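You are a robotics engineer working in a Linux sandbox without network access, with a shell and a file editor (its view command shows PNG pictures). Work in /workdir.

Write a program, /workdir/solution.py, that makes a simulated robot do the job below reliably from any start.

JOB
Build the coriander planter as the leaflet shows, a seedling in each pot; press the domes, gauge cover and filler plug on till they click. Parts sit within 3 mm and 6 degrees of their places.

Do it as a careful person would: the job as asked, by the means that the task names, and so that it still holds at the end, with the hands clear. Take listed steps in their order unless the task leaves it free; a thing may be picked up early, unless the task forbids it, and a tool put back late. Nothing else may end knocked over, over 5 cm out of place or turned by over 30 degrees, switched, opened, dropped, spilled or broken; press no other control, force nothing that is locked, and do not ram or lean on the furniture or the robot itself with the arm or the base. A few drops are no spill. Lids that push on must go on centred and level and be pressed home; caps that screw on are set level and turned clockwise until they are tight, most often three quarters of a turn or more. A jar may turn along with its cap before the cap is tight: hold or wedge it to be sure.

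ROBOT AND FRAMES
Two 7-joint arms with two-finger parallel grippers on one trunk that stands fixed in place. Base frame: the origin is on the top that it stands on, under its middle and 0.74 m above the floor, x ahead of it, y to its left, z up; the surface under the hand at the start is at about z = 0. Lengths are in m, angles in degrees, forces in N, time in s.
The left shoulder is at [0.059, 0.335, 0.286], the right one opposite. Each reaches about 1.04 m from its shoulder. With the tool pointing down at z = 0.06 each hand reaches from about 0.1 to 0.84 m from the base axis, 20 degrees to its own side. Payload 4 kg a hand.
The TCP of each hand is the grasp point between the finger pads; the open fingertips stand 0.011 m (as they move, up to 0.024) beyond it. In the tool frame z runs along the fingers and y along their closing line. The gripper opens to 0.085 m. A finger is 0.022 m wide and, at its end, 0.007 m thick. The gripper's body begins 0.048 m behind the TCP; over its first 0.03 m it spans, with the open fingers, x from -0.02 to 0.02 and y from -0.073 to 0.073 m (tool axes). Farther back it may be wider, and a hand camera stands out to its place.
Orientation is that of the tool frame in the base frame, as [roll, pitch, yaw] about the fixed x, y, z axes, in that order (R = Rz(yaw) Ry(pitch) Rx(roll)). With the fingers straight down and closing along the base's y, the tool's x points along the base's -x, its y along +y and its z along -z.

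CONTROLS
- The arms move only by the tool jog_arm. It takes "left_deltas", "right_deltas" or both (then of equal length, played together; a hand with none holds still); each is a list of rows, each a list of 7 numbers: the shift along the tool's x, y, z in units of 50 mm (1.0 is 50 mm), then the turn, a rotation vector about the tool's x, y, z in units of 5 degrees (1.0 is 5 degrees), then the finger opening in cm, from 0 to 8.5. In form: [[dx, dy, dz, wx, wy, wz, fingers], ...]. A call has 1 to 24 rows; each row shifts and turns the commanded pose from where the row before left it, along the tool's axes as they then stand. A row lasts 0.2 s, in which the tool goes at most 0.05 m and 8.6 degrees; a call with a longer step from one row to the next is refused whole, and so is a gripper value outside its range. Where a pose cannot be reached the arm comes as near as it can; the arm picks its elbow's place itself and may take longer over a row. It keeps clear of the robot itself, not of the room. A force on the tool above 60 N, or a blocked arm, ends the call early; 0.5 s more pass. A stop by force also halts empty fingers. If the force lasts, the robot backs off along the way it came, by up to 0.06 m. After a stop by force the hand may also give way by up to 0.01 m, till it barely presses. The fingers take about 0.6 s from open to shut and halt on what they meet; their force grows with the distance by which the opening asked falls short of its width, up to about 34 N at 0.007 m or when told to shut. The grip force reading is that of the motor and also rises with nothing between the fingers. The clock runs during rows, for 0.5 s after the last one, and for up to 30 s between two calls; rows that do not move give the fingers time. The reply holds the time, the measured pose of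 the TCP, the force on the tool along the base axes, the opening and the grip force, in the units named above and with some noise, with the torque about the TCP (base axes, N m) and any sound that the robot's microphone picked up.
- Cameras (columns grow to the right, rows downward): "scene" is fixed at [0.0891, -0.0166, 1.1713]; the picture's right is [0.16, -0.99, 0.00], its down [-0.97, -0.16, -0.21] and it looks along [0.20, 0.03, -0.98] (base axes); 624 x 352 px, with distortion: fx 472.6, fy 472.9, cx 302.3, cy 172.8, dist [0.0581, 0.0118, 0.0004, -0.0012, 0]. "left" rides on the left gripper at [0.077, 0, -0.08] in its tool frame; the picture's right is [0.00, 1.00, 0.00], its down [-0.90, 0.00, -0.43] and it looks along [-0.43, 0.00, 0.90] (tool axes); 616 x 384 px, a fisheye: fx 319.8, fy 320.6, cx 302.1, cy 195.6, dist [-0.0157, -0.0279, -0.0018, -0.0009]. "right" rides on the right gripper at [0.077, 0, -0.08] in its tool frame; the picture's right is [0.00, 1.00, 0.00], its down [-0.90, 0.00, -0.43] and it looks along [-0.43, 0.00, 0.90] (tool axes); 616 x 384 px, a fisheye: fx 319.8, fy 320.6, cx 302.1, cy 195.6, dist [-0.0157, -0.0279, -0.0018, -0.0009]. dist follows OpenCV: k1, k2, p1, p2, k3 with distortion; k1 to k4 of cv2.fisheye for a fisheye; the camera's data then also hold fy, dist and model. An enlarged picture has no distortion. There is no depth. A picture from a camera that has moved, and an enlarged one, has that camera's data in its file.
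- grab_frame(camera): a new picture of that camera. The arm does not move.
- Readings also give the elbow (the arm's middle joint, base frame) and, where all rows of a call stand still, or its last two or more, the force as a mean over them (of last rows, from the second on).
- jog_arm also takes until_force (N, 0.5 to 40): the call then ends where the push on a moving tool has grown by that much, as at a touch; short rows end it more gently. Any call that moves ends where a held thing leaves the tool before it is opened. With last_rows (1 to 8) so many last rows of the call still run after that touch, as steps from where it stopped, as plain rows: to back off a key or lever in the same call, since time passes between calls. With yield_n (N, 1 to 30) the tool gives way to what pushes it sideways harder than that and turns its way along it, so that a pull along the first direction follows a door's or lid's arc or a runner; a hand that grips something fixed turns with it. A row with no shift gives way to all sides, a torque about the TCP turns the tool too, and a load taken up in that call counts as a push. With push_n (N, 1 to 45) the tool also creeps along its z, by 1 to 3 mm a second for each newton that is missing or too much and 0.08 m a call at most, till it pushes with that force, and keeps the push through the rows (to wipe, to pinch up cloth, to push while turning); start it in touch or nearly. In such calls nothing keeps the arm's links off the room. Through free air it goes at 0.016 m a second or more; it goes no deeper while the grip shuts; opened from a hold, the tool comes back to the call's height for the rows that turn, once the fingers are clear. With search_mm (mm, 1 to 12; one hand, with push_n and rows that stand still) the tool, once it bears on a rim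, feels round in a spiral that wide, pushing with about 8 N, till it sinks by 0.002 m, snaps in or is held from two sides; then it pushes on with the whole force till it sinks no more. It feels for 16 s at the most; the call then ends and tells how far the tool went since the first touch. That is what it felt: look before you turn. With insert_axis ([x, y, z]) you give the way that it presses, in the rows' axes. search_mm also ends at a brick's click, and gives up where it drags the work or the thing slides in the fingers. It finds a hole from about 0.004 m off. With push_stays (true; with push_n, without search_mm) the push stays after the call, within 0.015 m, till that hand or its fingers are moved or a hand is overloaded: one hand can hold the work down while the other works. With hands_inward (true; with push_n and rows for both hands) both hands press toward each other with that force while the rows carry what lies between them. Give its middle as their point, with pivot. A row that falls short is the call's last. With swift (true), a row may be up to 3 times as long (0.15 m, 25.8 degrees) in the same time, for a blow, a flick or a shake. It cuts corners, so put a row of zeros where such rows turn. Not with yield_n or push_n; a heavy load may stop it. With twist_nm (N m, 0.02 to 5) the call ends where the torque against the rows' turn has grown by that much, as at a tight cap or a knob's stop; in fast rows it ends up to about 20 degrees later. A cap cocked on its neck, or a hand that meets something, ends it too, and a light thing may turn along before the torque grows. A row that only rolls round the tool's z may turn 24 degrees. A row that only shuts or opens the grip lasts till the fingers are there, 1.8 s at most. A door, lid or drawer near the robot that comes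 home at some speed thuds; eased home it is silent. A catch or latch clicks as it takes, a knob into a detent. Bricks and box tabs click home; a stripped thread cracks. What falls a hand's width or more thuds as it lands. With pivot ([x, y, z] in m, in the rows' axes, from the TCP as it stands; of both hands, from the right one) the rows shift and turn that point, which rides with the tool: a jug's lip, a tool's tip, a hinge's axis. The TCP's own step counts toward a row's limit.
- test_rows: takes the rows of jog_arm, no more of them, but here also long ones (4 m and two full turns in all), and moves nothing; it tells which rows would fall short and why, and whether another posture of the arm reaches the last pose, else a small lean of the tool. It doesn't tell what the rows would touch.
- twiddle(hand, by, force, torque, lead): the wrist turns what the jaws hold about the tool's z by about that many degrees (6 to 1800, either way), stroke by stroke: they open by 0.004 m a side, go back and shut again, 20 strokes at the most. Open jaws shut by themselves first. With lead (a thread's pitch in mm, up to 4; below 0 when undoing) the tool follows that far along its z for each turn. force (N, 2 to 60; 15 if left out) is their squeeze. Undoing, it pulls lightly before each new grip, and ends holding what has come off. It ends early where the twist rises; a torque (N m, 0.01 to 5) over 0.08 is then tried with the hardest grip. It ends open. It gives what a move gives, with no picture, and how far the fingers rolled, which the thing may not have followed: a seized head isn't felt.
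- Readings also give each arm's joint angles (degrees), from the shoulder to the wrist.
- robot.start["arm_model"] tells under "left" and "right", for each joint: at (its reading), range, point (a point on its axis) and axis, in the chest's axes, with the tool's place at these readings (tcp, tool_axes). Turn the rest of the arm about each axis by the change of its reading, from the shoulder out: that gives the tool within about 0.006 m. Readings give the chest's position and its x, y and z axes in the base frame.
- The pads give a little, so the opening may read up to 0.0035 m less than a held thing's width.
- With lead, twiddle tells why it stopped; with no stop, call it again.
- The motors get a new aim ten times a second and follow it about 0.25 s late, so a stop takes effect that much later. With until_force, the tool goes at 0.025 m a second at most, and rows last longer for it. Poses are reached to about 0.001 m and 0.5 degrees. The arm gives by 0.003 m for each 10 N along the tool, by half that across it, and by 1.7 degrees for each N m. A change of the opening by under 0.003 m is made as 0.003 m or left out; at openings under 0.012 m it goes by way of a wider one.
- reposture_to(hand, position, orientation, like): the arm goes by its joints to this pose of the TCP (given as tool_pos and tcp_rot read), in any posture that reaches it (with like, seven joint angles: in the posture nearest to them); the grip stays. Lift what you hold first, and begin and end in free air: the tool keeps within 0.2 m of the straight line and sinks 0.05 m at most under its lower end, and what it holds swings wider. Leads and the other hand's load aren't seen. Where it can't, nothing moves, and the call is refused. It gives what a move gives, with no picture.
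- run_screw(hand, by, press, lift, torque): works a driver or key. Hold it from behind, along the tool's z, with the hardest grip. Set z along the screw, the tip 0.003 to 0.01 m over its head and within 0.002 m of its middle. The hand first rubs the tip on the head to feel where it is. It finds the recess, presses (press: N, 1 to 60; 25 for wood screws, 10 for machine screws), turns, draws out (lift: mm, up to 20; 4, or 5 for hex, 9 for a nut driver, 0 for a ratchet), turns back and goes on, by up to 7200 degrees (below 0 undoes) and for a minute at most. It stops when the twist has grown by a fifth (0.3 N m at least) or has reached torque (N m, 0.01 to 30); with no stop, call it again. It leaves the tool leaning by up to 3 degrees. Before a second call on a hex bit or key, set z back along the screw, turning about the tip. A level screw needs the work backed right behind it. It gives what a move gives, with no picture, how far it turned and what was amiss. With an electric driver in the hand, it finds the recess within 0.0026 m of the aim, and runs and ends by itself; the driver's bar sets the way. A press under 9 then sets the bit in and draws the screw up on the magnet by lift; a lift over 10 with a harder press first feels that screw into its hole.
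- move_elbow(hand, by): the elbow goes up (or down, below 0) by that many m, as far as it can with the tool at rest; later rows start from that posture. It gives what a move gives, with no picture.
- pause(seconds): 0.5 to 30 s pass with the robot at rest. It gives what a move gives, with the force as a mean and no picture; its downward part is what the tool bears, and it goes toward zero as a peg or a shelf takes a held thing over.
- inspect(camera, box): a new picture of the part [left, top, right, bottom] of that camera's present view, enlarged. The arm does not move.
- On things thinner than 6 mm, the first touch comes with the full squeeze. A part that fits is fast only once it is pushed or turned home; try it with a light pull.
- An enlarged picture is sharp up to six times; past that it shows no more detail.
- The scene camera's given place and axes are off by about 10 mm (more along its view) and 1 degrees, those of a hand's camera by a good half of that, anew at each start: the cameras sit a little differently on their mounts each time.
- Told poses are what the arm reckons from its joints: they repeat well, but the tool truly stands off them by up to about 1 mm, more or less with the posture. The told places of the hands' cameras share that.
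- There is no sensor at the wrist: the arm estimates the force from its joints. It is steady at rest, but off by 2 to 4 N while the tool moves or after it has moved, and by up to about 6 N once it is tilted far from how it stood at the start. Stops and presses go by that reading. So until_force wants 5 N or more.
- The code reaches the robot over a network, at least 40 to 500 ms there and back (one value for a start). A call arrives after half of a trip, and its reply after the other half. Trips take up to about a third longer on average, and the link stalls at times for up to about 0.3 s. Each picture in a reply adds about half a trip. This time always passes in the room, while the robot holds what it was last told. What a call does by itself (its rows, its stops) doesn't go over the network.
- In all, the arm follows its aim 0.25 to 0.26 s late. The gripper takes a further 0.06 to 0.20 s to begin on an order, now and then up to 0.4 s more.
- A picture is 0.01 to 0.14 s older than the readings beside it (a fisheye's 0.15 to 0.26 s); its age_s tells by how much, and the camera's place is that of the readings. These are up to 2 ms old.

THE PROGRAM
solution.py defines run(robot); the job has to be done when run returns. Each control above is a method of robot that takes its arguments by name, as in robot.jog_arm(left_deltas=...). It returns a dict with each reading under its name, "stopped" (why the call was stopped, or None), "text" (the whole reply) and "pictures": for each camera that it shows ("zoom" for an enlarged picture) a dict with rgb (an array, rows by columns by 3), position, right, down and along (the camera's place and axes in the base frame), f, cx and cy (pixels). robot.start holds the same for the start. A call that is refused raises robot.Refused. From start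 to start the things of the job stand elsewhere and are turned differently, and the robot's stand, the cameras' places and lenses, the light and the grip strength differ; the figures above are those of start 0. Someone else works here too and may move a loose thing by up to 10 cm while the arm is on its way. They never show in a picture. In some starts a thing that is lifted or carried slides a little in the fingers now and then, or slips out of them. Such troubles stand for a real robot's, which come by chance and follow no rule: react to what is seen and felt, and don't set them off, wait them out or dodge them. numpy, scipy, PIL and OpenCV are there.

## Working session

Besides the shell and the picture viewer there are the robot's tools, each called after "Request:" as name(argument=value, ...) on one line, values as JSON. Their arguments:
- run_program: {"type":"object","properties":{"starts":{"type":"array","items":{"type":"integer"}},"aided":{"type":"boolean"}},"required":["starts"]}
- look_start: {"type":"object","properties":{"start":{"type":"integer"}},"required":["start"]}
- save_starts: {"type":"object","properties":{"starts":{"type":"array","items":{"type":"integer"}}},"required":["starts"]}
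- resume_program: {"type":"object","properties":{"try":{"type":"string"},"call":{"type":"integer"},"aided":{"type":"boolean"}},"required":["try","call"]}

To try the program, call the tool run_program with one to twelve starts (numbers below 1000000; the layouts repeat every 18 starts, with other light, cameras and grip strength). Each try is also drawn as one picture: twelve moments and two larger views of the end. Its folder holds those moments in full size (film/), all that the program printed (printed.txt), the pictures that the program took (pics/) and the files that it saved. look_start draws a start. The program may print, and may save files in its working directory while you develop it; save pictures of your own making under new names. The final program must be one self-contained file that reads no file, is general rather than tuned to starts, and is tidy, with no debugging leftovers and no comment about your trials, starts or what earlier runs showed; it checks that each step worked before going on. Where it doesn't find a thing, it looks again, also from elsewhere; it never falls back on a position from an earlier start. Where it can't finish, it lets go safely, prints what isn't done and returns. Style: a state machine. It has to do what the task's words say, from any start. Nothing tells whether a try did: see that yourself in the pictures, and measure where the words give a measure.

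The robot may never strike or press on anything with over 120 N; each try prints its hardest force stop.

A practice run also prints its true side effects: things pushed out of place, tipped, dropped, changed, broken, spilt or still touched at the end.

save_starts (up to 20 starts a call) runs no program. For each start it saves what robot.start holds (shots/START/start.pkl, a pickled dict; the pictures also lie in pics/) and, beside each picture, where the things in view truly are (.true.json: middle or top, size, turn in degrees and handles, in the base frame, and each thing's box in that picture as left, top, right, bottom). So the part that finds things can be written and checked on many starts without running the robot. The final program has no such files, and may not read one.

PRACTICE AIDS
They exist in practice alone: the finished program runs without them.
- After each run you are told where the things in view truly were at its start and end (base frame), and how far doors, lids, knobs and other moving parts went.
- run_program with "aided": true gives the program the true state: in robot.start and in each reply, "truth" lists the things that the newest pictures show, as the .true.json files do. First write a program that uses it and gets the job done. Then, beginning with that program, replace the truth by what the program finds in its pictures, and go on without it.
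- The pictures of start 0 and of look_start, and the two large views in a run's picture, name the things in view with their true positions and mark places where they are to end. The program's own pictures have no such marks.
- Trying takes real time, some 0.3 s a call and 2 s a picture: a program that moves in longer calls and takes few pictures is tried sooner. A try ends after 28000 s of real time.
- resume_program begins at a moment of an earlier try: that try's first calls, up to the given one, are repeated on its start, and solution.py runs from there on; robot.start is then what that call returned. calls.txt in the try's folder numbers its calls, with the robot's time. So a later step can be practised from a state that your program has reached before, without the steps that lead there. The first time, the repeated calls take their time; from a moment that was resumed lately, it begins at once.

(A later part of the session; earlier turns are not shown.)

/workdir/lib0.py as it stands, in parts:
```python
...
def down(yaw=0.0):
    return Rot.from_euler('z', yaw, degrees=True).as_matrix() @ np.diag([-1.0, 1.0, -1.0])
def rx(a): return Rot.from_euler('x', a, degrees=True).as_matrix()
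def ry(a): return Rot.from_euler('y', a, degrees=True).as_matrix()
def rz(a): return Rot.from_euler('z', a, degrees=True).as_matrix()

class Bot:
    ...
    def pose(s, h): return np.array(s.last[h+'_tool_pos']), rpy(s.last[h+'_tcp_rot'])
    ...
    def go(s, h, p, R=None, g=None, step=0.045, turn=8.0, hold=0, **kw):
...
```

```bash
cd /workdir; ls runs/003_start5 runs/003_start5/*/; head -c 6000 runs/003_start5/printed.txt | cut -c1-600; cat runs/003_start5/calls.txt
```

```text
runs/003_start5:
calls.txt
film
film.png
pics
printed.txt
solution.py

runs/003_start5/film/:
00_0s.png
01_0s.png
02_0s.png
03_6s.png
04_6s.png
05_6s.png
06_6s.png
07_6s.png
08_6s.png
09_7s.png
10_7s.png
11_7s.png

runs/003_start5/pics/:
000_left.json
000_left.png
000_right.json
000_right.png
000_scene.json
000_scene.png
003_left.json
003_left.png
006_left.json
006_left.png
007_zoom.json
007_zoom.png
008_zoom.json
008_zoom.png
009_zoom.json
009_zoom.png
010_zoom.json
010_zoom.png
011_zoom.json
011_zoom.png
['Refused', 'start']
[{'name': 'planter deck', 'centre': [0.455, 0.015, 0.028], 'size': [0.34, 0.11, 0.032], 'yaw': -90.0, 'tilt': 0, 'foot_top_z': [0.012, 0.044]}, {'name': 'clay wick', 'centre': [0.268, -0.25, 0.03], 'size': [0.012, 0.012, 0.036], 'yaw': 36.0, 'tilt': 0, 'foot_top_z': [0.012, 0.048]}, {'name': 'plant pot', 'centre': [0.137, 0.357, 0.023], 'size': [0.056, 0.053, 0.051], 'yaw': -84.0, 'tilt': 77, 'foot_top_z': [-0.019, 0.066]}, {'name': 'coriander seedling', 'centre': [0.128, 0.185, 0.018], 'size': [0.036, 0.036, 0.093], 'yaw': 91.0, 'tilt': 84, 'foot_top_z': [-0.008, 0.043]}, {'name': 'clay wick'
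right go [ 0.4  -0.35  0.35] err [0.3 0.2 0.3] 0.22 None [67.1, 9.3, 82.9, 96.1, -9.4, 82.6, -163.1] F [0.9, 0.8, 0.6] gap 0.0853 []
time_s: 1.5
left_tool_pos: [0.4177, 0.1925, 0.3328]
left_tcp_rot: [-180.0, 0.0, -180.0]
left_contact_force: [0.1, 0.0, 0.1]
left_torque: [-0.11, 0.01, 0.01]
left_finger_gap: 0.0853
left_gripper_force: 0.1
left_joint angles: [3.2, 11.5, -21.8, 89.8, 4.3, 79.6, 154.6]
left_elbow: [0.1422, 0.331, 0.699]
right_tool_pos: [0.4003, -0.3498, 0.3503]
right_tcp_rot: [179.9, 0.2, 180.0]
right_contact_force: [0.9, 0.8, 0.6]
right_torque: [-0.03, 0.13, -0.2]
right_finger_gap: 0.0853
right_gripper_force: 0.0
right_joint angles: [67.1, 9.3, 82.9, 96.1, -9.4, 82.6, -163.1]
right_elbow: [0.0989, -0.2661, 0.7]
right joints allow a turn about the tool's z of: [60.0, -340.0]
chest position: [0.0002, 0.0002, 0.2859]
chest axes: [[1.0, -0.0001, 0.0], [0.0001, 1.0, 0.0], [0.0, 0.0, 1.0]]
dict_keys(['stopped', 'text', 'time_s', 'left_tool_pos', 'left_tcp_rot', 'left_contact_force', 'left_torque', 'left_finger_gap', 'left_gripper_force', 'left_joint angles', 'left_elbow', 'right_tool_pos', 'right_tcp_rot', 'right_contact_force', 'right_torque', 'right_finger_gap', 'right_gripper_force', 'right_joint angles', 'right_elbow', "right joints allow a turn about the tool's z of", 'chest position', 'chest axes', 'truth', 'pictures'])
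left go [0.36 0.02 0.3 ] err [0.6 0.3 0.8] 0.14 None [29.0, 14.6, -29.9, 94.2, 18.8, 67.6, 115.8] F [-0.3, 1.6, 0.4] gap 0.0853 []
taken
dict_keys(['stopped', 'text', 'taken', 'truth', 'pictures'])
left go [0.42 0.02 0.38] err [-0.5 -0.3 -0.2] 0.28 None [27.0, 16.5, -28.9, 77.6, 20.1, 79.3, 123.5] F [0.3, 1.7, 0.6] gap 0.0853 []
1.68 times; it has an f, cx and cy of its own {'position': array([0.3247, 0.0198, 0.4372]), 'right': array([-0.001,  1.   , -0.003]), 'down': array([0.7632, 0.0026, 0.6461]), 'along': array([ 0.6461, -0.0016, -0.7632]), 'f': 536.7, 'cx': 300.8, 'cy': 392.2, 'age_s': 0.229, 'rgb': (616, 616, 3)}
3.28 times; it has an f, cx and cy of its own {'position': array([0.3248, 0.0198, 0.4372]), 'right': array([-0.001,  1.   , -0.003]), 'down': array([0.7632, 0.0027, 0.6461]), 'along': array([ 0.6461, -0.0016, -0.7632]), 'f': 1049.3, 'cx': 588.2, 'cy': 628.0, 'age_s': 0.246, 'rgb': (616, 616, 3)}
3.24 times; it has an f, cx and cy of its own {'position': array([0.3248, 0.0198, 0.4372]), 'right': array([-0.0011,  1.    , -0.003 ]), 'down': array([0.7633, 0.0027, 0.646 ]), 'along': array([ 0.646 , -0.0016, -0.7633]), 'f': 1036.7, 'cx': 7.2, 'cy': 626.5, 'age_s': 0.229, 'rgb': (616, 616, 3)}
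3.51 times; it has an f, cx and cy of its own {'position': array([0.3248, 0.0198, 0.4372]), 'right': array([-0.0011,  1.    , -0.003 ]), 'down': array([0.7633, 0.0027, 0.646 ]), 'along': array([ 0.646 , -0.0016, -0.7633]), 'f': 1120.9, 'cx': 587.8, 'cy': 290.6, 'age_s': 0.246, 'rgb': (616, 616, 3)}
3.47 times; it has an f, cx and cy of its own {'position': array([0.3248, 0.0198, 0.4372]), 'right': array([-0.0011,  1.    , -0.003 ]), 'down': array([0.7633, 0.0027, 0.646 ]), 'along': array([ 0.646 , -0.0016, -0.7633]), 'f': 1110.1, 'cx': 7.3, 'cy': 290.4, 'age_s': 0.253, 'rgb': (616, 616, 3)}
1 1.5 s jog_arm
2 3.8 s jog_arm
3 3.9 s grab_frame
4 5.9 s jog_arm
5 6.0 s grab_frame
6 6.1 s inspect
7 6.3 s inspect
8 6.4 s inspect
9 6.6 s inspect
10 6.7 s inspect
```

View /workdir/runs/003_start5/pics/007_zoom.png

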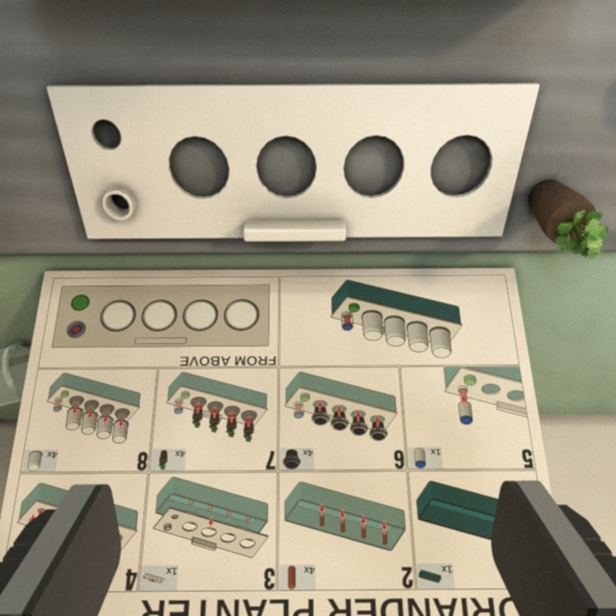

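View /workdir/runs/003_start5/pics/006_left.png

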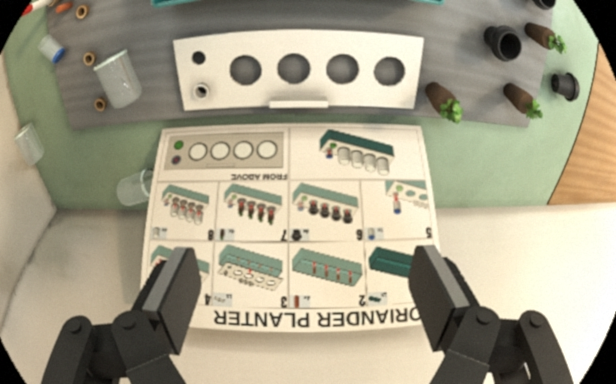

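View /workdir/runs/003_start5/film.png

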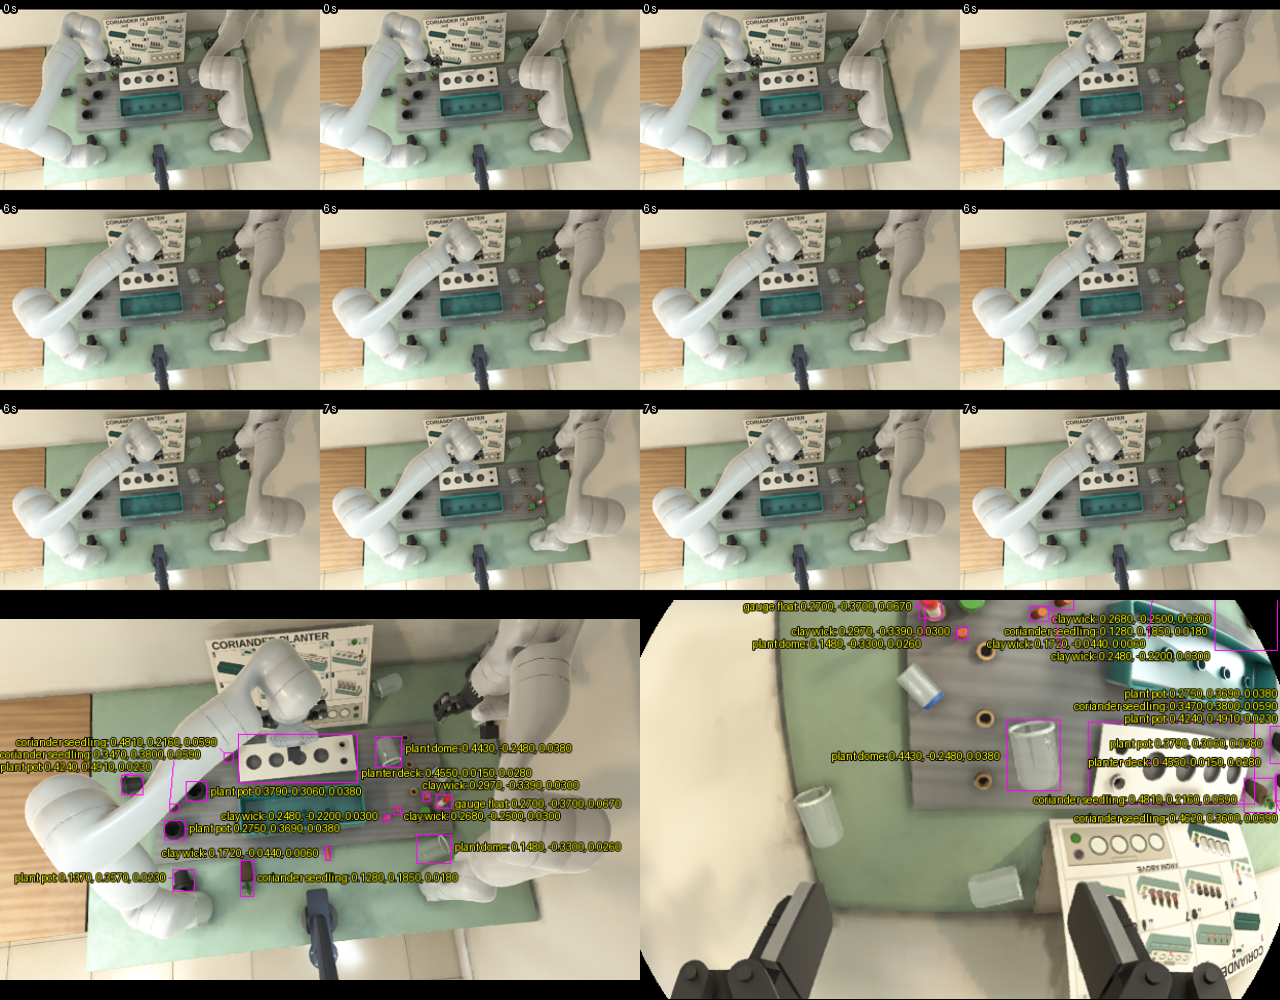

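```bash
cd /workdir; cat > explore1.py <<'EOF'
def proj(pic, P):
    P = np.atleast_2d(P) - pic['position']
    x, y, z = P@pic['right'], P@pic['down'], P@pic['along']
    r = np.hypot(x, y); th = np.arctan2(r, z); k = pic['dist']
    d = th*(1+k[0]*th**2+k[1]*th**4+k[2]*th**6+k[3]*th**8)/np.maximum(r,1e-9)
    return np.stack([pic['cx']+pic['f']*x*d, pic['cy']+pic['fy']*y*d], 1)
def zoom(robot, cam, pic, P, half=45):
    u, v = proj(pic, P)[0]
    r = robot.inspect(camera=cam, box=[int(u-half), int(v-half), int(u+half), int(v+half)])
    print('zoom', P, r['text'], [(t['name'], t['centre'], t['size'], t['yaw'], t['tilt']) for t in r.get('truth', [])])
def run(robot):
    b = Bot(robot)
    b.go('right', [0.40, -0.35, 0.35], down())
    b.go('left', [0.48, 0.02, 0.40], ry(-35)@down())
    pic = robot.grab_frame(camera='left')['pictures']['left']
    for v in (60, 120, 180):
        for u in (200, 270, 340, 410):
            r = robot.inspect(camera='left', box=[u-45, v-45, u+45, v+45])
    b.go('left', [0.36, 0.02, 0.25], down())
    pic = robot.grab_frame(camera='left')['pictures']['left']
    for P in ([0.3, 0.0, 0.03], [0.3, -0.1, 0.03], [0.3, 0.1, 0.03], [0.455, -0.12, 0.02], [0.48, 0.0, 0.02]):
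        zoom(robot, 'left', pic, P, 60)
    b.go('right', [0.30, -0.35, 0.25], down())
    pic = robot.grab_frame(camera='right')['pictures']['right']
    for P in ([0.27, -0.37, 0.06], [0.33, -0.44, 0.02], [0.27, -0.32, 0.02], [0.44, -0.25, 0.03], [0.26, -0.24, 0.03]):
        zoom(robot, 'right', pic, P, 60)
EOF
cat lib0.py explore1.py > solution.py
```

```text
(no output)
```

Request:
run_program(starts=[5], aided=true)

```text
start 5: the program ran to its end; ended at 12 s after 29 calls; force stops 0; side effects: none; picture: runs/004_start5/film.png
truly, at the start (base frame, m): planter deck middle [0.455, 0.015, 0.028], turned -90.0 degrees; clay wick middle [0.268, -0.25, 0.03], turned 36.0 degrees; plant pot middle [0.137, 0.357, 0.023], turned -84.0 degrees; coriander seedling middle [0.128, 0.185, 0.018], turned 91.0 degrees; clay wick middle [0.172, -0.044, 0.006], turned 90.0 degrees; plant pot middle [0.424, 0.491, 0.023], turned -3.0 degrees; coriander seedling middle [0.462, 0.36, 0.059], turned 52.0 degrees; clay wick middle [0.248, -0.22, 0.03], turned -139.0 degrees; plant pot middle [0.379, 0.306, 0.038], turned 160.0 degrees; coriander seedling middle [0.347, 0.38, 0.059], turned 180.0 degrees; clay wick middle [0.297, -0.339, 0.03], turned 75.0 degrees; plant pot middle [0.275, 0.369, 0.038], turned 92.0 degrees; coriander seedling middle [0.481, 0.216, 0.059], turned -177.0 degrees; gauge float middle [0.27, -0.37, 0.067], turned -90.0 degrees; plant dome middle [0.443, -0.248, 0.038], turned 103.0 degrees; plant dome middle [0.148, -0.33, 0.026], turned -160.0 degrees
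truly, at the end (base frame, m): planter deck middle [0.455, 0.015, 0.028], turned -90.0 degrees; clay wick middle [0.268, -0.25, 0.03], turned 36.0 degrees; plant pot middle [0.137, 0.357, 0.023], turned -84.0 degrees; coriander seedling middle [0.128, 0.185, 0.018], turned 91.0 degrees; clay wick middle [0.172, -0.044, 0.006], turned 90.0 degrees; plant pot middle [0.424, 0.491, 0.023], turned -3.0 degrees; coriander seedling middle [0.462, 0.36, 0.059], turned 52.0 degrees; clay wick middle [0.248, -0.22, 0.03], turned -139.0 degrees; plant pot middle [0.379, 0.306, 0.038], turned 160.0 degrees; coriander seedling middle [0.347, 0.38, 0.059], turned 180.0 degrees; clay wick middle [0.297, -0.339, 0.03], turned 75.0 degrees; plant pot middle [0.275, 0.369, 0.038], turned 92.0 degrees; coriander seedling middle [0.481, 0.216, 0.059], turned -177.0 degrees; gauge float middle [0.27, -0.37, 0.067], turned -90.0 degrees; plant dome middle [0.443, -0.248, 0.038], turned 103.0 degrees; plant dome middle [0.148, -0.33, 0.026], turned -160.0 degrees
 91)]
zoom [0.44, -0.25, 0.03] 4.40 times; it has an f, cx and cy of its own [('planter deck', [0.455, 0.015, 0.028], [0.34, 0.11, 0.032], -90.0, 0), ('clay wick', [0.268, -0.25, 0.03], [0.012, 0.012, 0.036], 36.0, 0), ('plant pot', [0.137, 0.357, 0.023], [0.056, 0.053, 0.051], -84.0, 77), ('coriander seedling', [0.128, 0.185, 0.018], [0.036, 0.036, 0.093], 91.0, 84), ('clay wick', [0.172, -0.044, 0.006], [0.012, 0.012, 0.036], 90.0, 90), ('plant pot', [0.424, 0.491, 0.023], [0.056, 0.053, 0.051], -3.0, 77), ('coriander seedling', [0.462, 0.36, 0.059], [0.036, 0.036, 0.093], 52.0, 0), ('clay wick', [0.248, -0.22, 0.03], [0.012, 0.012, 0.036], -139.0, 0), ('plant pot', [0.379, 0.306, 0.038], [0.056, 0.053, 0.051], 160.0, 0), ('coriander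 seedling', [0.347, 0.38, 0.059], [0.036, 0.036, 0.093], 180.0, 0), ('clay wick', [0.297, -0.339, 0.03], [0.012, 0.012, 0.036], 75.0, 0), ('plant pot', [0.275, 0.369, 0.038], [0.056, 0.053, 0.051], 92.0, 0), ('coriander seedling', [0.481, 0.216, 0.059], [0.036, 0.036, 0.093], -177.0, 0), ('gauge float', [0.27, -0.37, 0.067], [0.015, 0.015, 0.11], -90.0, 0), ('plant dome', [0.443, -0.248, 0.038], [0.056, 0.053, 0.077], 103.0, 90), ('plant dome', [0.148, -0.33, 0.026], [0.056, 0.053, 0.077], -160.0, 91)]
zoom [0.26, -0.24, 0.03] 3.76 times; it has an f, cx and cy of its own [('planter deck', [0.455, 0.015, 0.028], [0.34, 0.11, 0.032], -90.0, 0), ('clay wick', [0.268, -0.25, 0.03], [0.012, 0.012, 0.036], 36.0, 0), ('plant pot', [0.137, 0.357, 0.023], [0.056, 0.053, 0.051], -84.0, 77), ('coriander seedling', [0.128, 0.185, 0.018], [0.036, 0.036, 0.093], 91.0, 84), ('clay wick', [0.172, -0.044, 0.006], [0.012, 0.012, 0.036], 90.0, 90), ('plant pot', [0.424, 0.491, 0.023], [0.056, 0.053, 0.051], -3.0, 77), ('coriander seedling', [0.462, 0.36, 0.059], [0.036, 0.036, 0.093], 52.0, 0), ('clay wick', [0.248, -0.22, 0.03], [0.012, 0.012, 0.036], -139.0, 0), ('plant pot', [0.379, 0.306, 0.038], [0.056, 0.053, 0.051], 160.0, 0), ('coriander seedling', [0.347, 0.38, 0.059], [0.036, 0.036, 0.093], 180.0, 0), ('clay wick', [0.297, -0.339, 0.03], [0.012, 0.012, 0.036], 75.0, 0), ('plant pot', [0.275, 0.369, 0.038], [0.056, 0.053, 0.051], 92.0, 0), ('coriander seedling', [0.481, 0.216, 0.059], [0.036, 0.036, 0.093], -177.0, 0), ('gauge float', [0.27, -0.37, 0.067], [0.015, 0.015, 0.11], -90.0, 0), ('plant dome', [0.443, -0.248, 0.038], [0.056, 0.053, 0.077], 103.0, 90), ('plant dome', [0.148, -0.33, 0.026], [0.056, 0.053, 0.077], -160.0, 91)]
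```

```bash
cd /workdir; ls runs/004_start5/pics | grep png | tr '\n' ' '; cat > mont.py <<'EOF'
import sys, cv2, numpy as np
def mont(files, out, cols=3, size=520, rot=False):
    ims=[]
    for f in files:
        im=cv2.imread(f) if isinstance(f,str) else f
        if rot: im=im[::-1,::-1].copy()
        s=size/im.shape[1]
        im=cv2.resize(im,(size,int(im.shape[0]*s)),interpolation=cv2.INTER_AREA if s<1 else cv2.INTER_CUBIC)
        if isinstance(f,str): cv2.putText(im,f.split('/')[-1][:-4],(5,18),0,0.55,(0,0,255),2)
        ims.append(im)
    H=max(i.shape[0] for i in ims)
    ims=[np.pad(i,((0,H-i.shape[0]),(0,0),(0,0))) for i in ims]
    while len(ims)%cols: ims.append(np.zeros_like(ims[0]))
    cv2.imwrite(out,np.vstack([np.hstack(ims[i:i+cols]) for i in range(0,len(ims),cols)]))
if __name__=='__main__':
    mont(sys.argv[4:], sys.argv[1], int(sys.argv[2]), abs(int(sys.argv[3])), int(sys.argv[3])<0)
EOF
Z=$(ls runs/004_start5/pics/*zoom.png); python3 mont.py tmp/a.png 4 -480 $(echo "$Z" | head -12 | tac); python3 mont.py tmp/b.png 4 480 $(echo "$Z" | tail -10) runs/004_start5/pics/0[1-9]*_{left,right}.png
```

```text
000_left.png 000_right.png 000_scene.png 003_left.png 004_zoom.png 005_zoom.png 006_zoom.png 007_zoom.png 008_zoom.png 009_zoom.png 010_zoom.png 011_zoom.png 013_zoom.png 014_zoom.png 015_zoom.png 016_zoom.png 018_left.png 019_zoom.png 020_zoom.png 021_zoom.png 022_zoom.png 023_zoom.png 026_right.png 027_zoom.png 028_zoom.png 029_zoom.png 030_zoom.png 031_zoom.png 
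```

View /workdir/tmp/a.png

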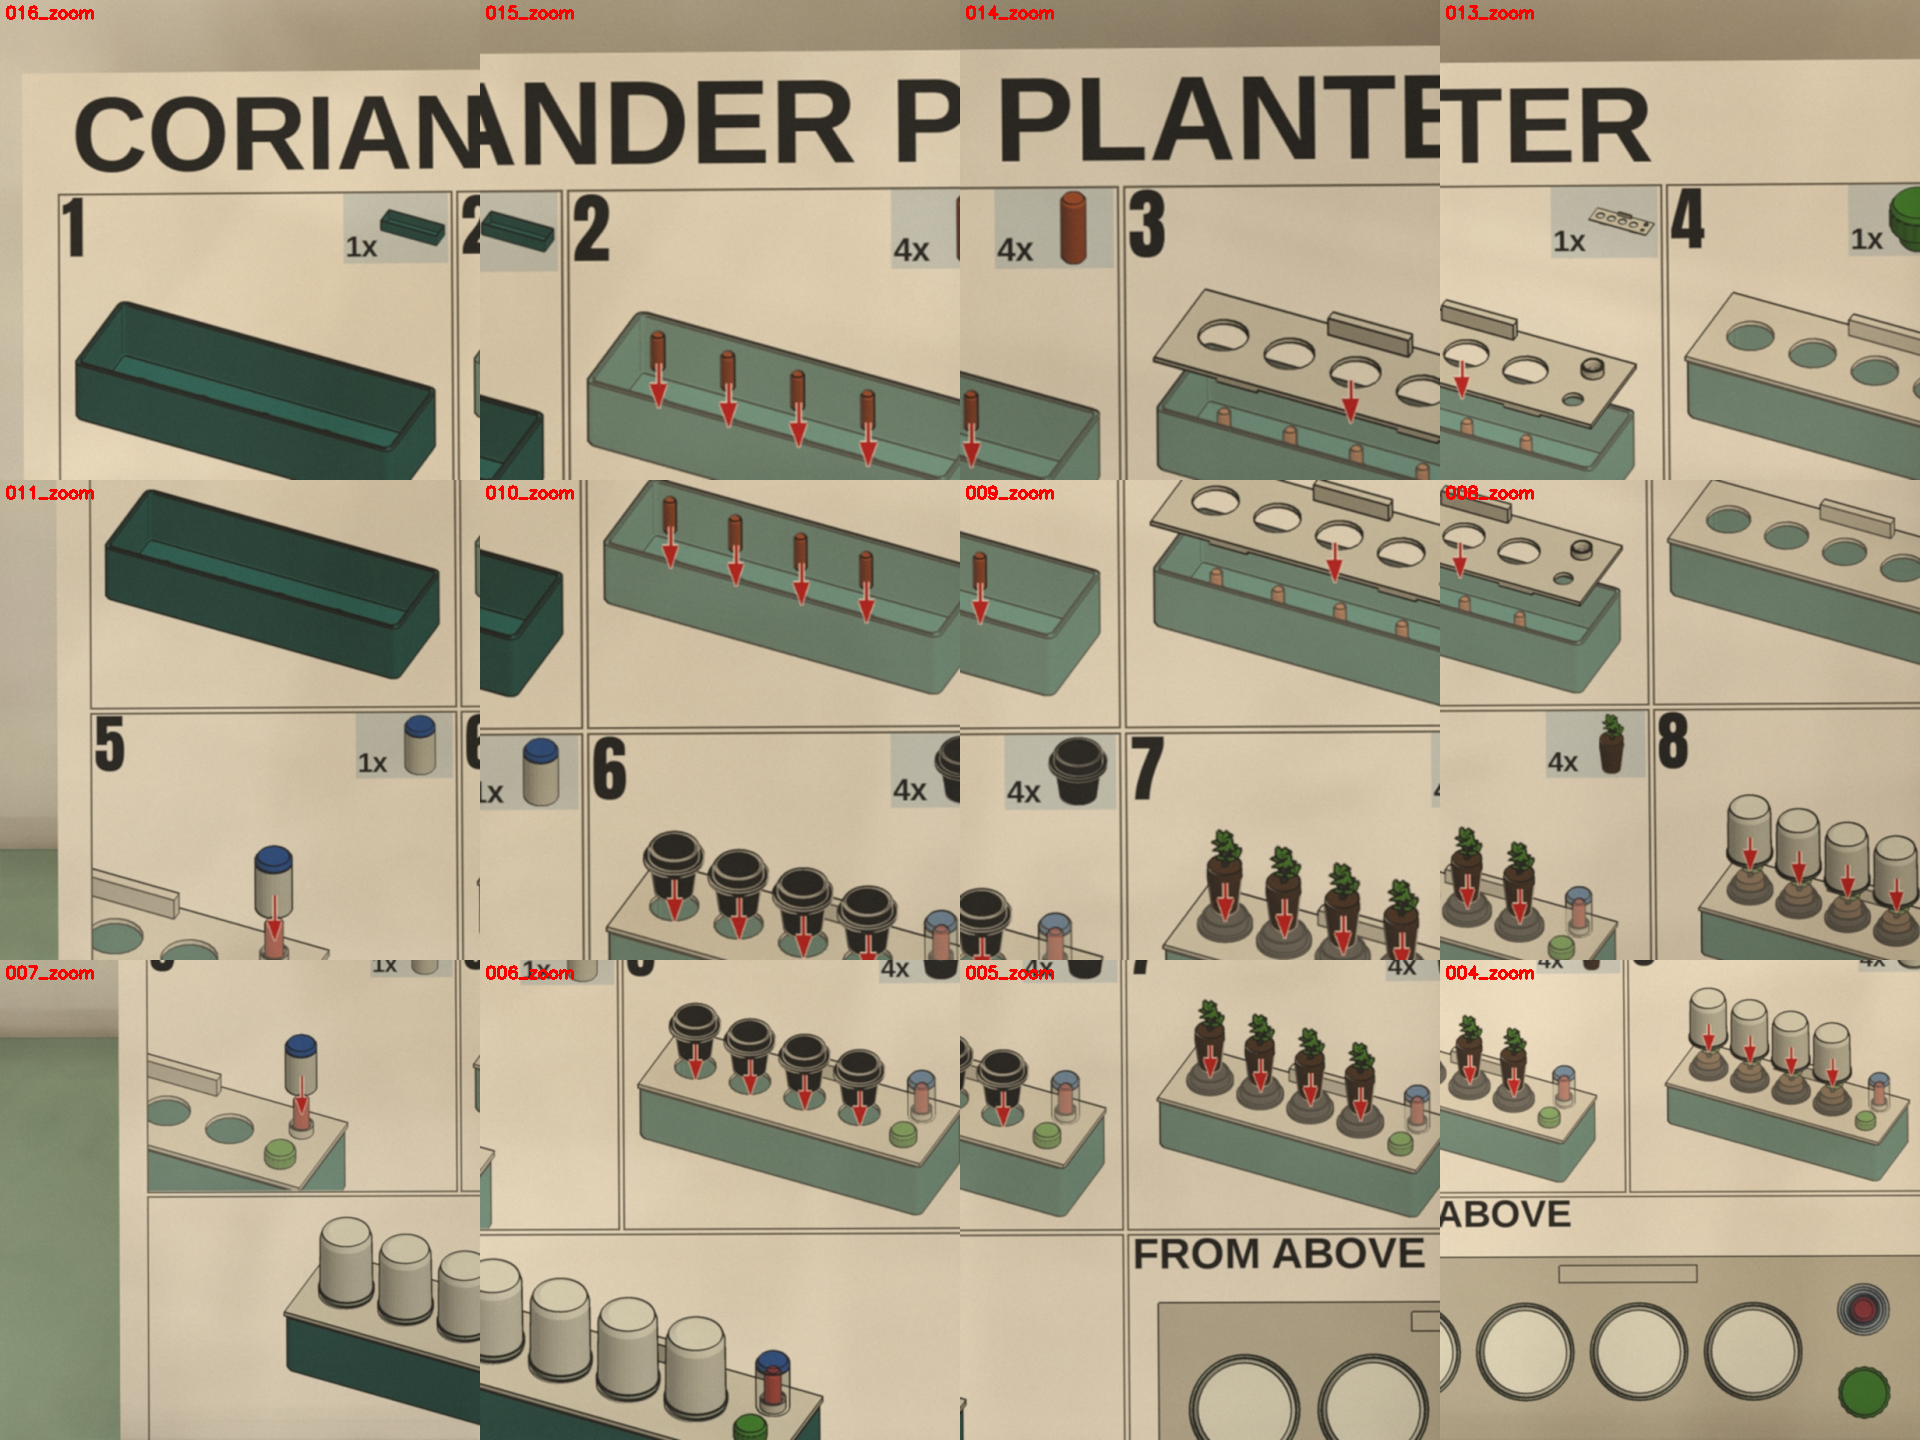

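View /workdir/tmp/b.png

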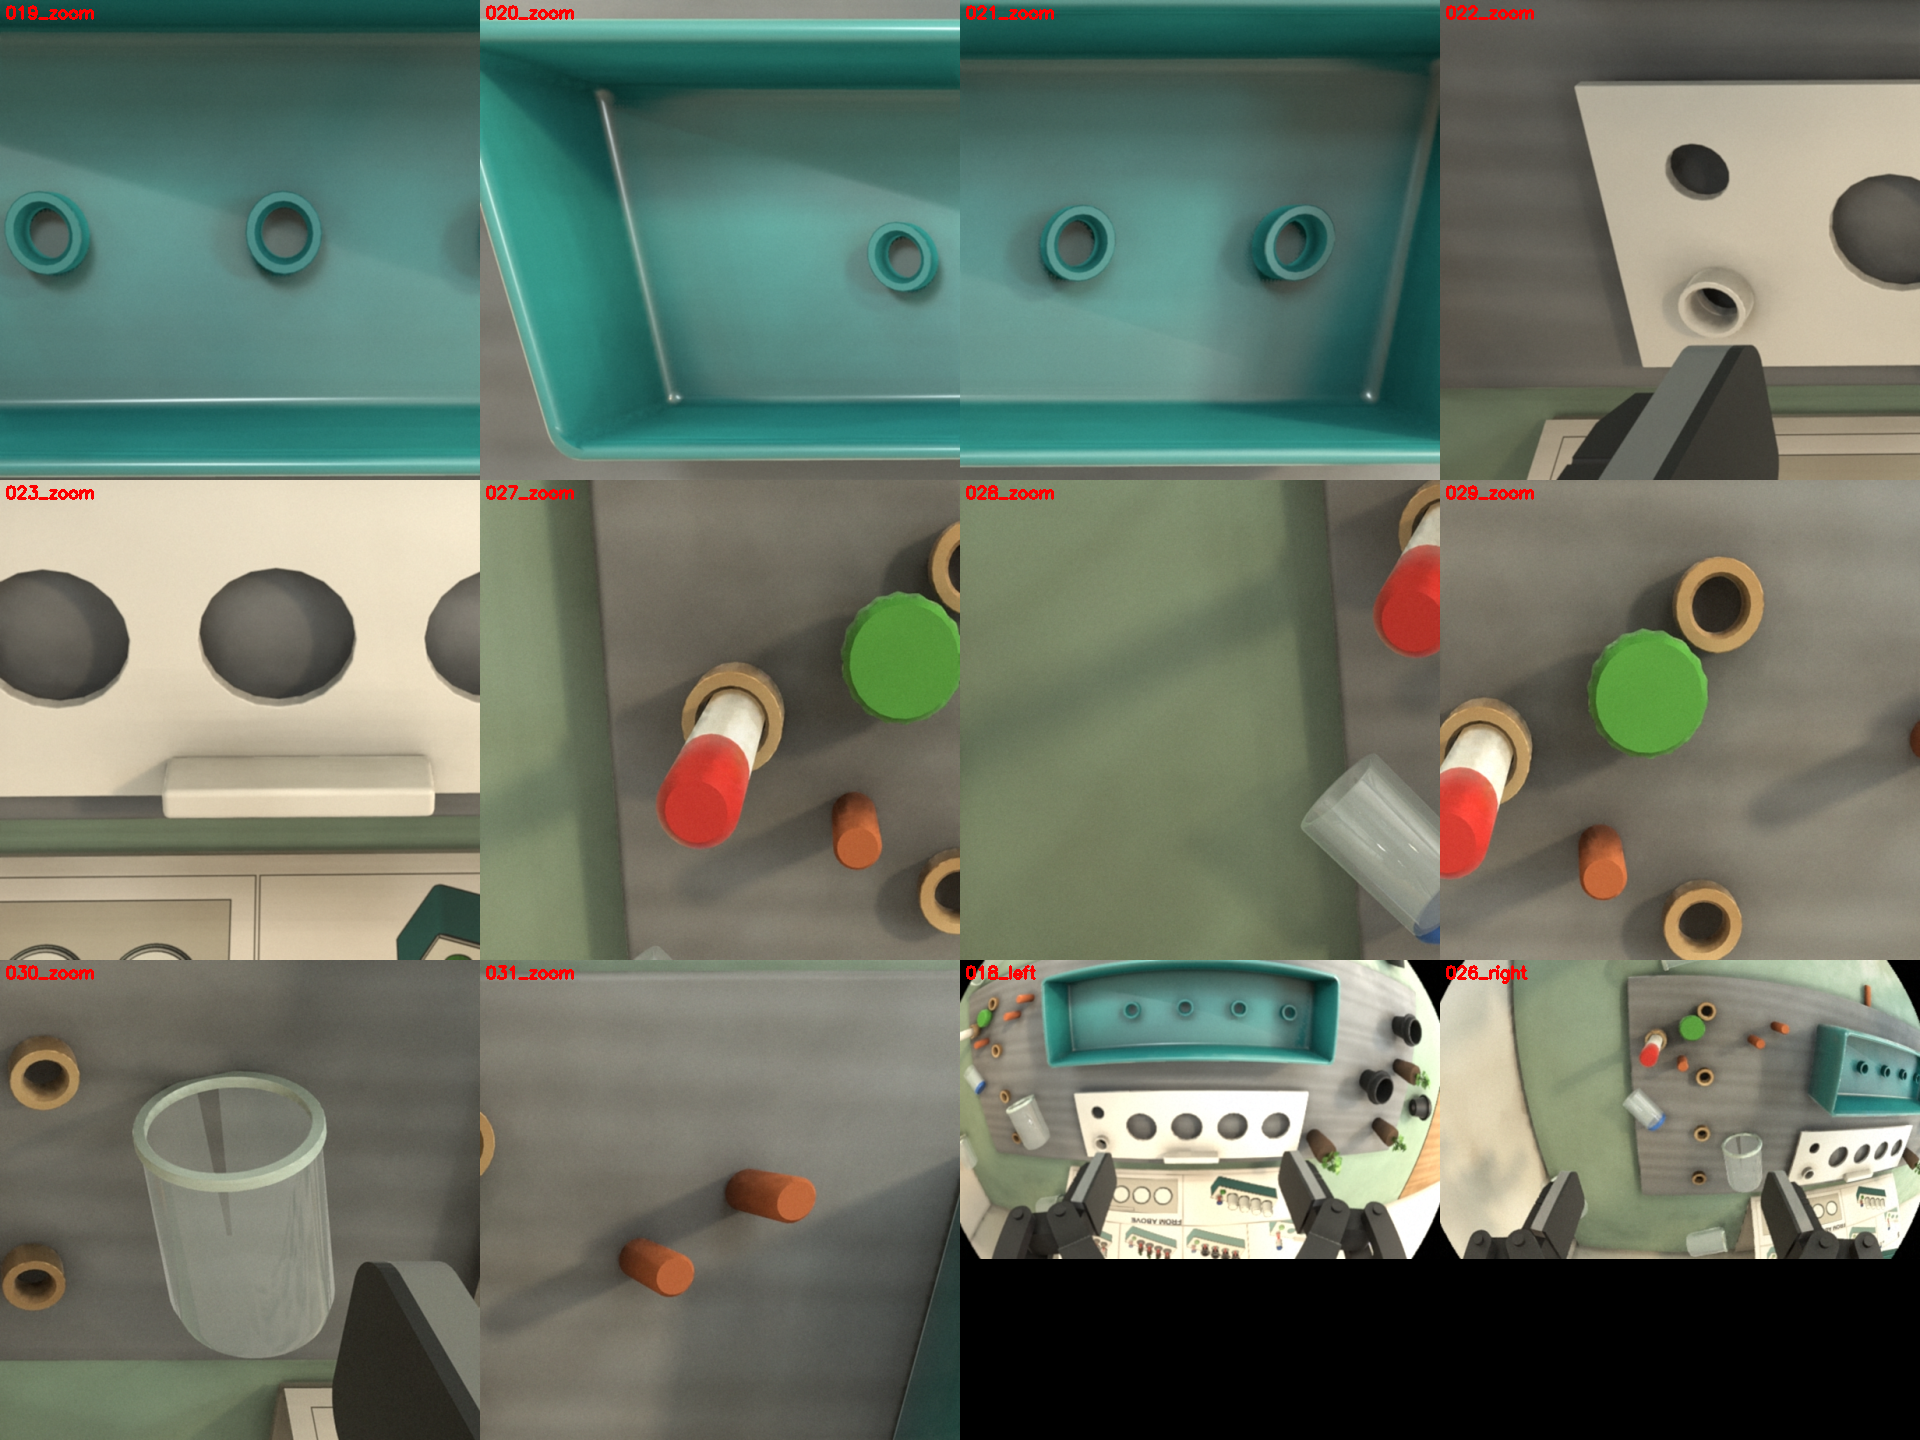

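```bash
cd /workdir; python3 -c "import torch" 2>&1 | tail -1; pip list 2>/dev/null | head -40; which gcc g++ cc; cat >> lib0.py <<'EOF'

CAM_P = np.array([0.077, 0, -0.08])
def proj(pic, P):
    P = np.atleast_2d(P) - pic['position']
    x, y, z = P@pic['right'], P@pic['down'], P@pic['along']
    r = np.hypot(x, y); th = np.arctan2(r, z); k = pic['dist']
    d = th*(1+k[0]*th**2+k[1]*th**4+k[2]*th**6+k[3]*th**8)/np.maximum(r,1e-9)
    return np.stack([pic['cx']+pic['f']*x*d, pic['cy']+pic['fy']*y*d], 1)
def campic(b, h):
    p, R = b.pose(h); c = R @ ry(-25.5)
    d = dict(b.r.start['pictures'][h]); d.update(position=p+R@CAM_P, right=c[:,1], down=-c[:,0], along=c[:,2])
    return d
def zoom(b, h, P, half=45):
    u, v = proj(campic(b, h), P)[0]
    u = np.clip(u, half, 616-half); v = np.clip(v, half, 384-half)
    return b.r.inspect(camera=h, box=[int(u-half), int(v-half), int(u+half), int(v+half)])['pictures']['zoom']
def aim(P, dist, yaw, pitch, roll=0, up=8):
    """tool pose whose camera sees P; pitch 0 = tool down"""
    R = rz(yaw) @ ry(-pitch) @ rx(roll) @ down()
    along = R @ ry(-25.5+up) @ np.array([0,0,1.0])
    return np.array(P) - dist*along - R@CAM_P, R
def torpy(R): return [float(v) for v in Rot.from_matrix(R).as_euler('xyz', degrees=True)]
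def rep(b, h, p, R, like=None):
    kw = {} if like is None else dict(like=[float(v) for v in like])
    t = b.last['time_s']
    try:
        b.last = b.r.reposture_to(hand=h, position=[float(v) for v in p], orientation=torpy(R), **kw)
    except b.r.Refused as e:
        print('refused', e); return False
    b.cmd[h] = (np.array(p), R)
    q, Q = b.pose(h)
    print(h, 'rep', np.round(p,4), 'err', np.round((q-p)*1000,1), round(np.degrees(Rot.from_matrix(Q.T@R).magnitude()),2), b.last['stopped'], b.last[h+'_joint angles'], 'dt', round(b.last['time_s']-t,1))
    return True
EOF
cat > explore1.py <<'EOF'
def run(robot):
    b = Bot(robot)
    b.go('right', [0.40, -0.40, 0.35], down())
    for yaw, pitch, roll in ((0,0,0),(70,-10,0),(70,20,0),(0,25,0),(-70,20,0),(-70,-10,0),(0,-25,0),(0,-10,25),(0,-10,-25)):
        p, R = aim([0.42, 0.015, 0.02], 0.36, yaw, pitch, roll)
        b.go('left', p, R, hold=2)
        robot.grab_frame(camera='left')
        zoom(b, 'left', [0.42, 0.015, 0.02], 140)
    p, R = aim([0.62, -0.09, 0.2], 0.25, 0, 30)
    b.go('left', p, R, hold=2)
    zoom(b, 'left', [0.63, -0.10, 0.2], 60)
    zoom(b, 'left', [0.62, -0.10, 0.15], 60)
    rep(b, 'left', [0.40, 0.35, 0.35], down())
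    print(b.last['text'])
    r = robot.test_rows(left_deltas=[[6, 0, 6, 0, 0, 0, 8.5]]); print(r)
    r = robot.test_rows(left_deltas=[[0, 0, 5, 0, 0, 0, 8.5], [2, 0, 0, 0, 0, 0, 8.5]]); print(r)
    r = robot.test_rows(left_deltas=[[0, 0, 0, 0, 0, 60, 8.5], [0, 0, 0, 0, 10, 0, 8.5]]); print(r)
    r = robot.test_rows(left_deltas=[[7, -6.5, 0, 0, 0, 0, 8.5], [0, 0, 5, 0, 0, 0, 8.5]]); print(r)
    for yaw, pitch, roll in ((0,0,0),(70,-10,0),(70,20,0),(0,25,0),(-70,20,0),(-70,-10,0),(0,-25,0),(0,-10,25),(0,-10,-25)):
        p, R = aim([0.42, 0.015, 0.02], 0.36, yaw, pitch, roll)
        rep(b, 'right', p, R, like=b.last['right_joint angles'])
        robot.grab_frame(camera='right')
        zoom(b, 'right', [0.42, 0.015, 0.02], 140)
EOF
cat lib0.py explore1.py > solution.py
```

```text
ModuleNotFoundError: No module named 'torch'
which: no gcc in (/usr/local/sbin:/usr/local/bin:/usr/sbin:/usr/bin:/sbin:/bin)
which: no g++ in (/usr/local/sbin:/usr/local/bin:/usr/sbin:/usr/bin:/sbin:/bin)
which: no cc in (/usr/local/sbin:/usr/local/bin:/usr/sbin:/usr/bin:/sbin:/bin)
```

Request:
run_program(starts=[5])

```text
start 5: the program ran to its end; ended at 82 s after 63 calls; force stops 0; side effects: none; picture: runs/005_start5/film.png
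truly, at the start (base frame, m): planter deck middle [0.455, 0.015, 0.028], turned -90.0 degrees; clay wick middle [0.268, -0.25, 0.03], turned 36.0 degrees; plant pot middle [0.137, 0.357, 0.023], turned -84.0 degrees; coriander seedling middle [0.128, 0.185, 0.018], turned 91.0 degrees; clay wick middle [0.172, -0.044, 0.006], turned 90.0 degrees; plant pot middle [0.424, 0.491, 0.023], turned -3.0 degrees; coriander seedling middle [0.462, 0.36, 0.059], turned 52.0 degrees; clay wick middle [0.248, -0.22, 0.03], turned -139.0 degrees; plant pot middle [0.379, 0.306, 0.038], turned 160.0 degrees; coriander seedling middle [0.347, 0.38, 0.059], turned 180.0 degrees; clay wick middle [0.297, -0.339, 0.03], turned 75.0 degrees; plant pot middle [0.275, 0.369, 0.038], turned 92.0 degrees; coriander seedling middle [0.481, 0.216, 0.059], turned -177.0 degrees; gauge float middle [0.27, -0.37, 0.067], turned -90.0 degrees; plant dome middle [0.443, -0.248, 0.038], turned 103.0 degrees; plant dome middle [0.148, -0.33, 0.026], turned -160.0 degrees
truly, at the end (base frame, m): planter deck middle [0.455, 0.015, 0.028], turned -90.0 degrees; clay wick middle [0.268, -0.25, 0.03], turned 36.0 degrees; plant pot middle [0.137, 0.357, 0.023], turned -84.0 degrees; coriander seedling middle [0.128, 0.185, 0.018], turned 91.0 degrees; clay wick middle [0.172, -0.044, 0.006], turned 90.0 degrees; plant pot middle [0.424, 0.491, 0.023], turned -3.0 degrees; coriander seedling middle [0.462, 0.36, 0.059], turned 52.0 degrees; clay wick middle [0.248, -0.22, 0.03], turned -139.0 degrees; plant pot middle [0.379, 0.306, 0.038], turned 160.0 degrees; coriander seedling middle [0.347, 0.38, 0.059], turned 180.0 degrees; clay wick middle [0.297, -0.339, 0.03], turned 75.0 degrees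; plant pot middle [0.275, 0.369, 0.038], turned 92.0 degrees; coriander seedling middle [0.481, 0.216, 0.059], turned -177.0 degrees; gauge float middle [0.27, -0.37, 0.067], turned -90.0 degrees; plant dome middle [0.443, -0.248, 0.038], turned 103.0 degrees; plant dome middle [0.148, -0.33, 0.026], turned -160.0 degrees
]
chest position: [0.0002, 0.0002, 0.2859]
chest axes: [[1.0, 0.0, 0.0], [0.0, 1.0, 0.0], [0.0, 0.0, 1.0]]
{'stopped': None, 'text': "left hand would fall short: row 1 (row 1: the arm would meet the robot's body; short by 0.2 m and 0.0 degrees; no clear posture reaches the last pose from here)", 'left hand would fall short': "row 1 (row 1: the arm would meet the robot's body; short by 0.2 m and 0.0 degrees; no clear posture reaches the last pose from here)", 'pictures': {}}
{'stopped': None, 'text': 'every row is in reach', 'every row is in reach': '', 'pictures': {}}
{'stopped': None, 'text': 'left hand would fall short: row 1 (row 1: joint 6, 7 at its end (1 is at the shoulder); short by 0.001 m and 239.0 degrees; another posture of the arm reaches the last pose)', 'left hand would fall short': 'row 1 (row 1: joint 6, 7 at its end (1 is at the shoulder); short by 0.001 m and 239.0 degrees; another posture of the arm reaches the last pose)', 'pictures': {}}
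{'stopped': None, 'text': "left hand would fall short: row 2 (row 2: the arm would meet the robot's body; short by 0.139 m and 0.0 degrees; no clear posture reaches the last pose from here; it does with the tool turned by [-15.0, 0.0, 0.0] degrees about the base axes)", 'left hand would fall short': "row 2 (row 2: the arm would meet the robot's body; short by 0.139 m and 0.0 degrees; no clear posture reaches the last pose from here; it does with the tool turned by [-15.0, 0.0, 0.0] degrees about the base axes)", 'pictures': {}}
right rep [0.3887 0.015  0.2833] err [-0.3  0.2 -0.3] 0.1 None [87.3, 59.8, 108.0, 81.7, -60.7, 109.7, -175.4] dt 3.7
right rep [0.4251 0.029  0.2848] err [ 0.2  0.1 -0.1] 0.1 None [71.1, 42.6, 54.6, 61.7, -26.4, 97.2, -134.7] dt 3.6
right rep [ 0.3792 -0.0972  0.2568] err [ 0.1  0.  -0.3] 0.22 None [42.0, 5.3, 18.8, 115.0, -22.2, 48.1, -120.2] dt 3.6
right rep [0.2804 0.015  0.2455] err [0.4 0.1 0.1] 0.3 None [45.0, 16.6, -38.1, 109.2, -139.0, -60.8, -103.0] dt 7.1
right rep [0.3792 0.1272 0.2568] err [-0.6  0.2  0.3] 0.36 None [55.5, 49.4, -21.4, 45.5, -151.3, -102.7, -139.6] dt 3.9
right rep [0.4251 0.001  0.2848] err [ 0.4 -0.7  0.2] 0.13 None [-2.3, 46.5, -81.1, 79.4, -140.1, -82.9, -143.5] dt 3.6
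right rep [0.503  0.015  0.2719] err [-0.9 -0.9  0.1] 0.5 None [26.5, 58.7, -22.9, 24.7, 3.3, 117.4, 138.9] dt 15.3
right rep [ 0.4307 -0.0963  0.2605] err [-0.4 -0.1  0. ] 0.22 None [-28.8, 40.4, -73.0, 94.4, 14.1, 63.7, 136.2] dt 4.1
refused it found no way there; nothing moved
```

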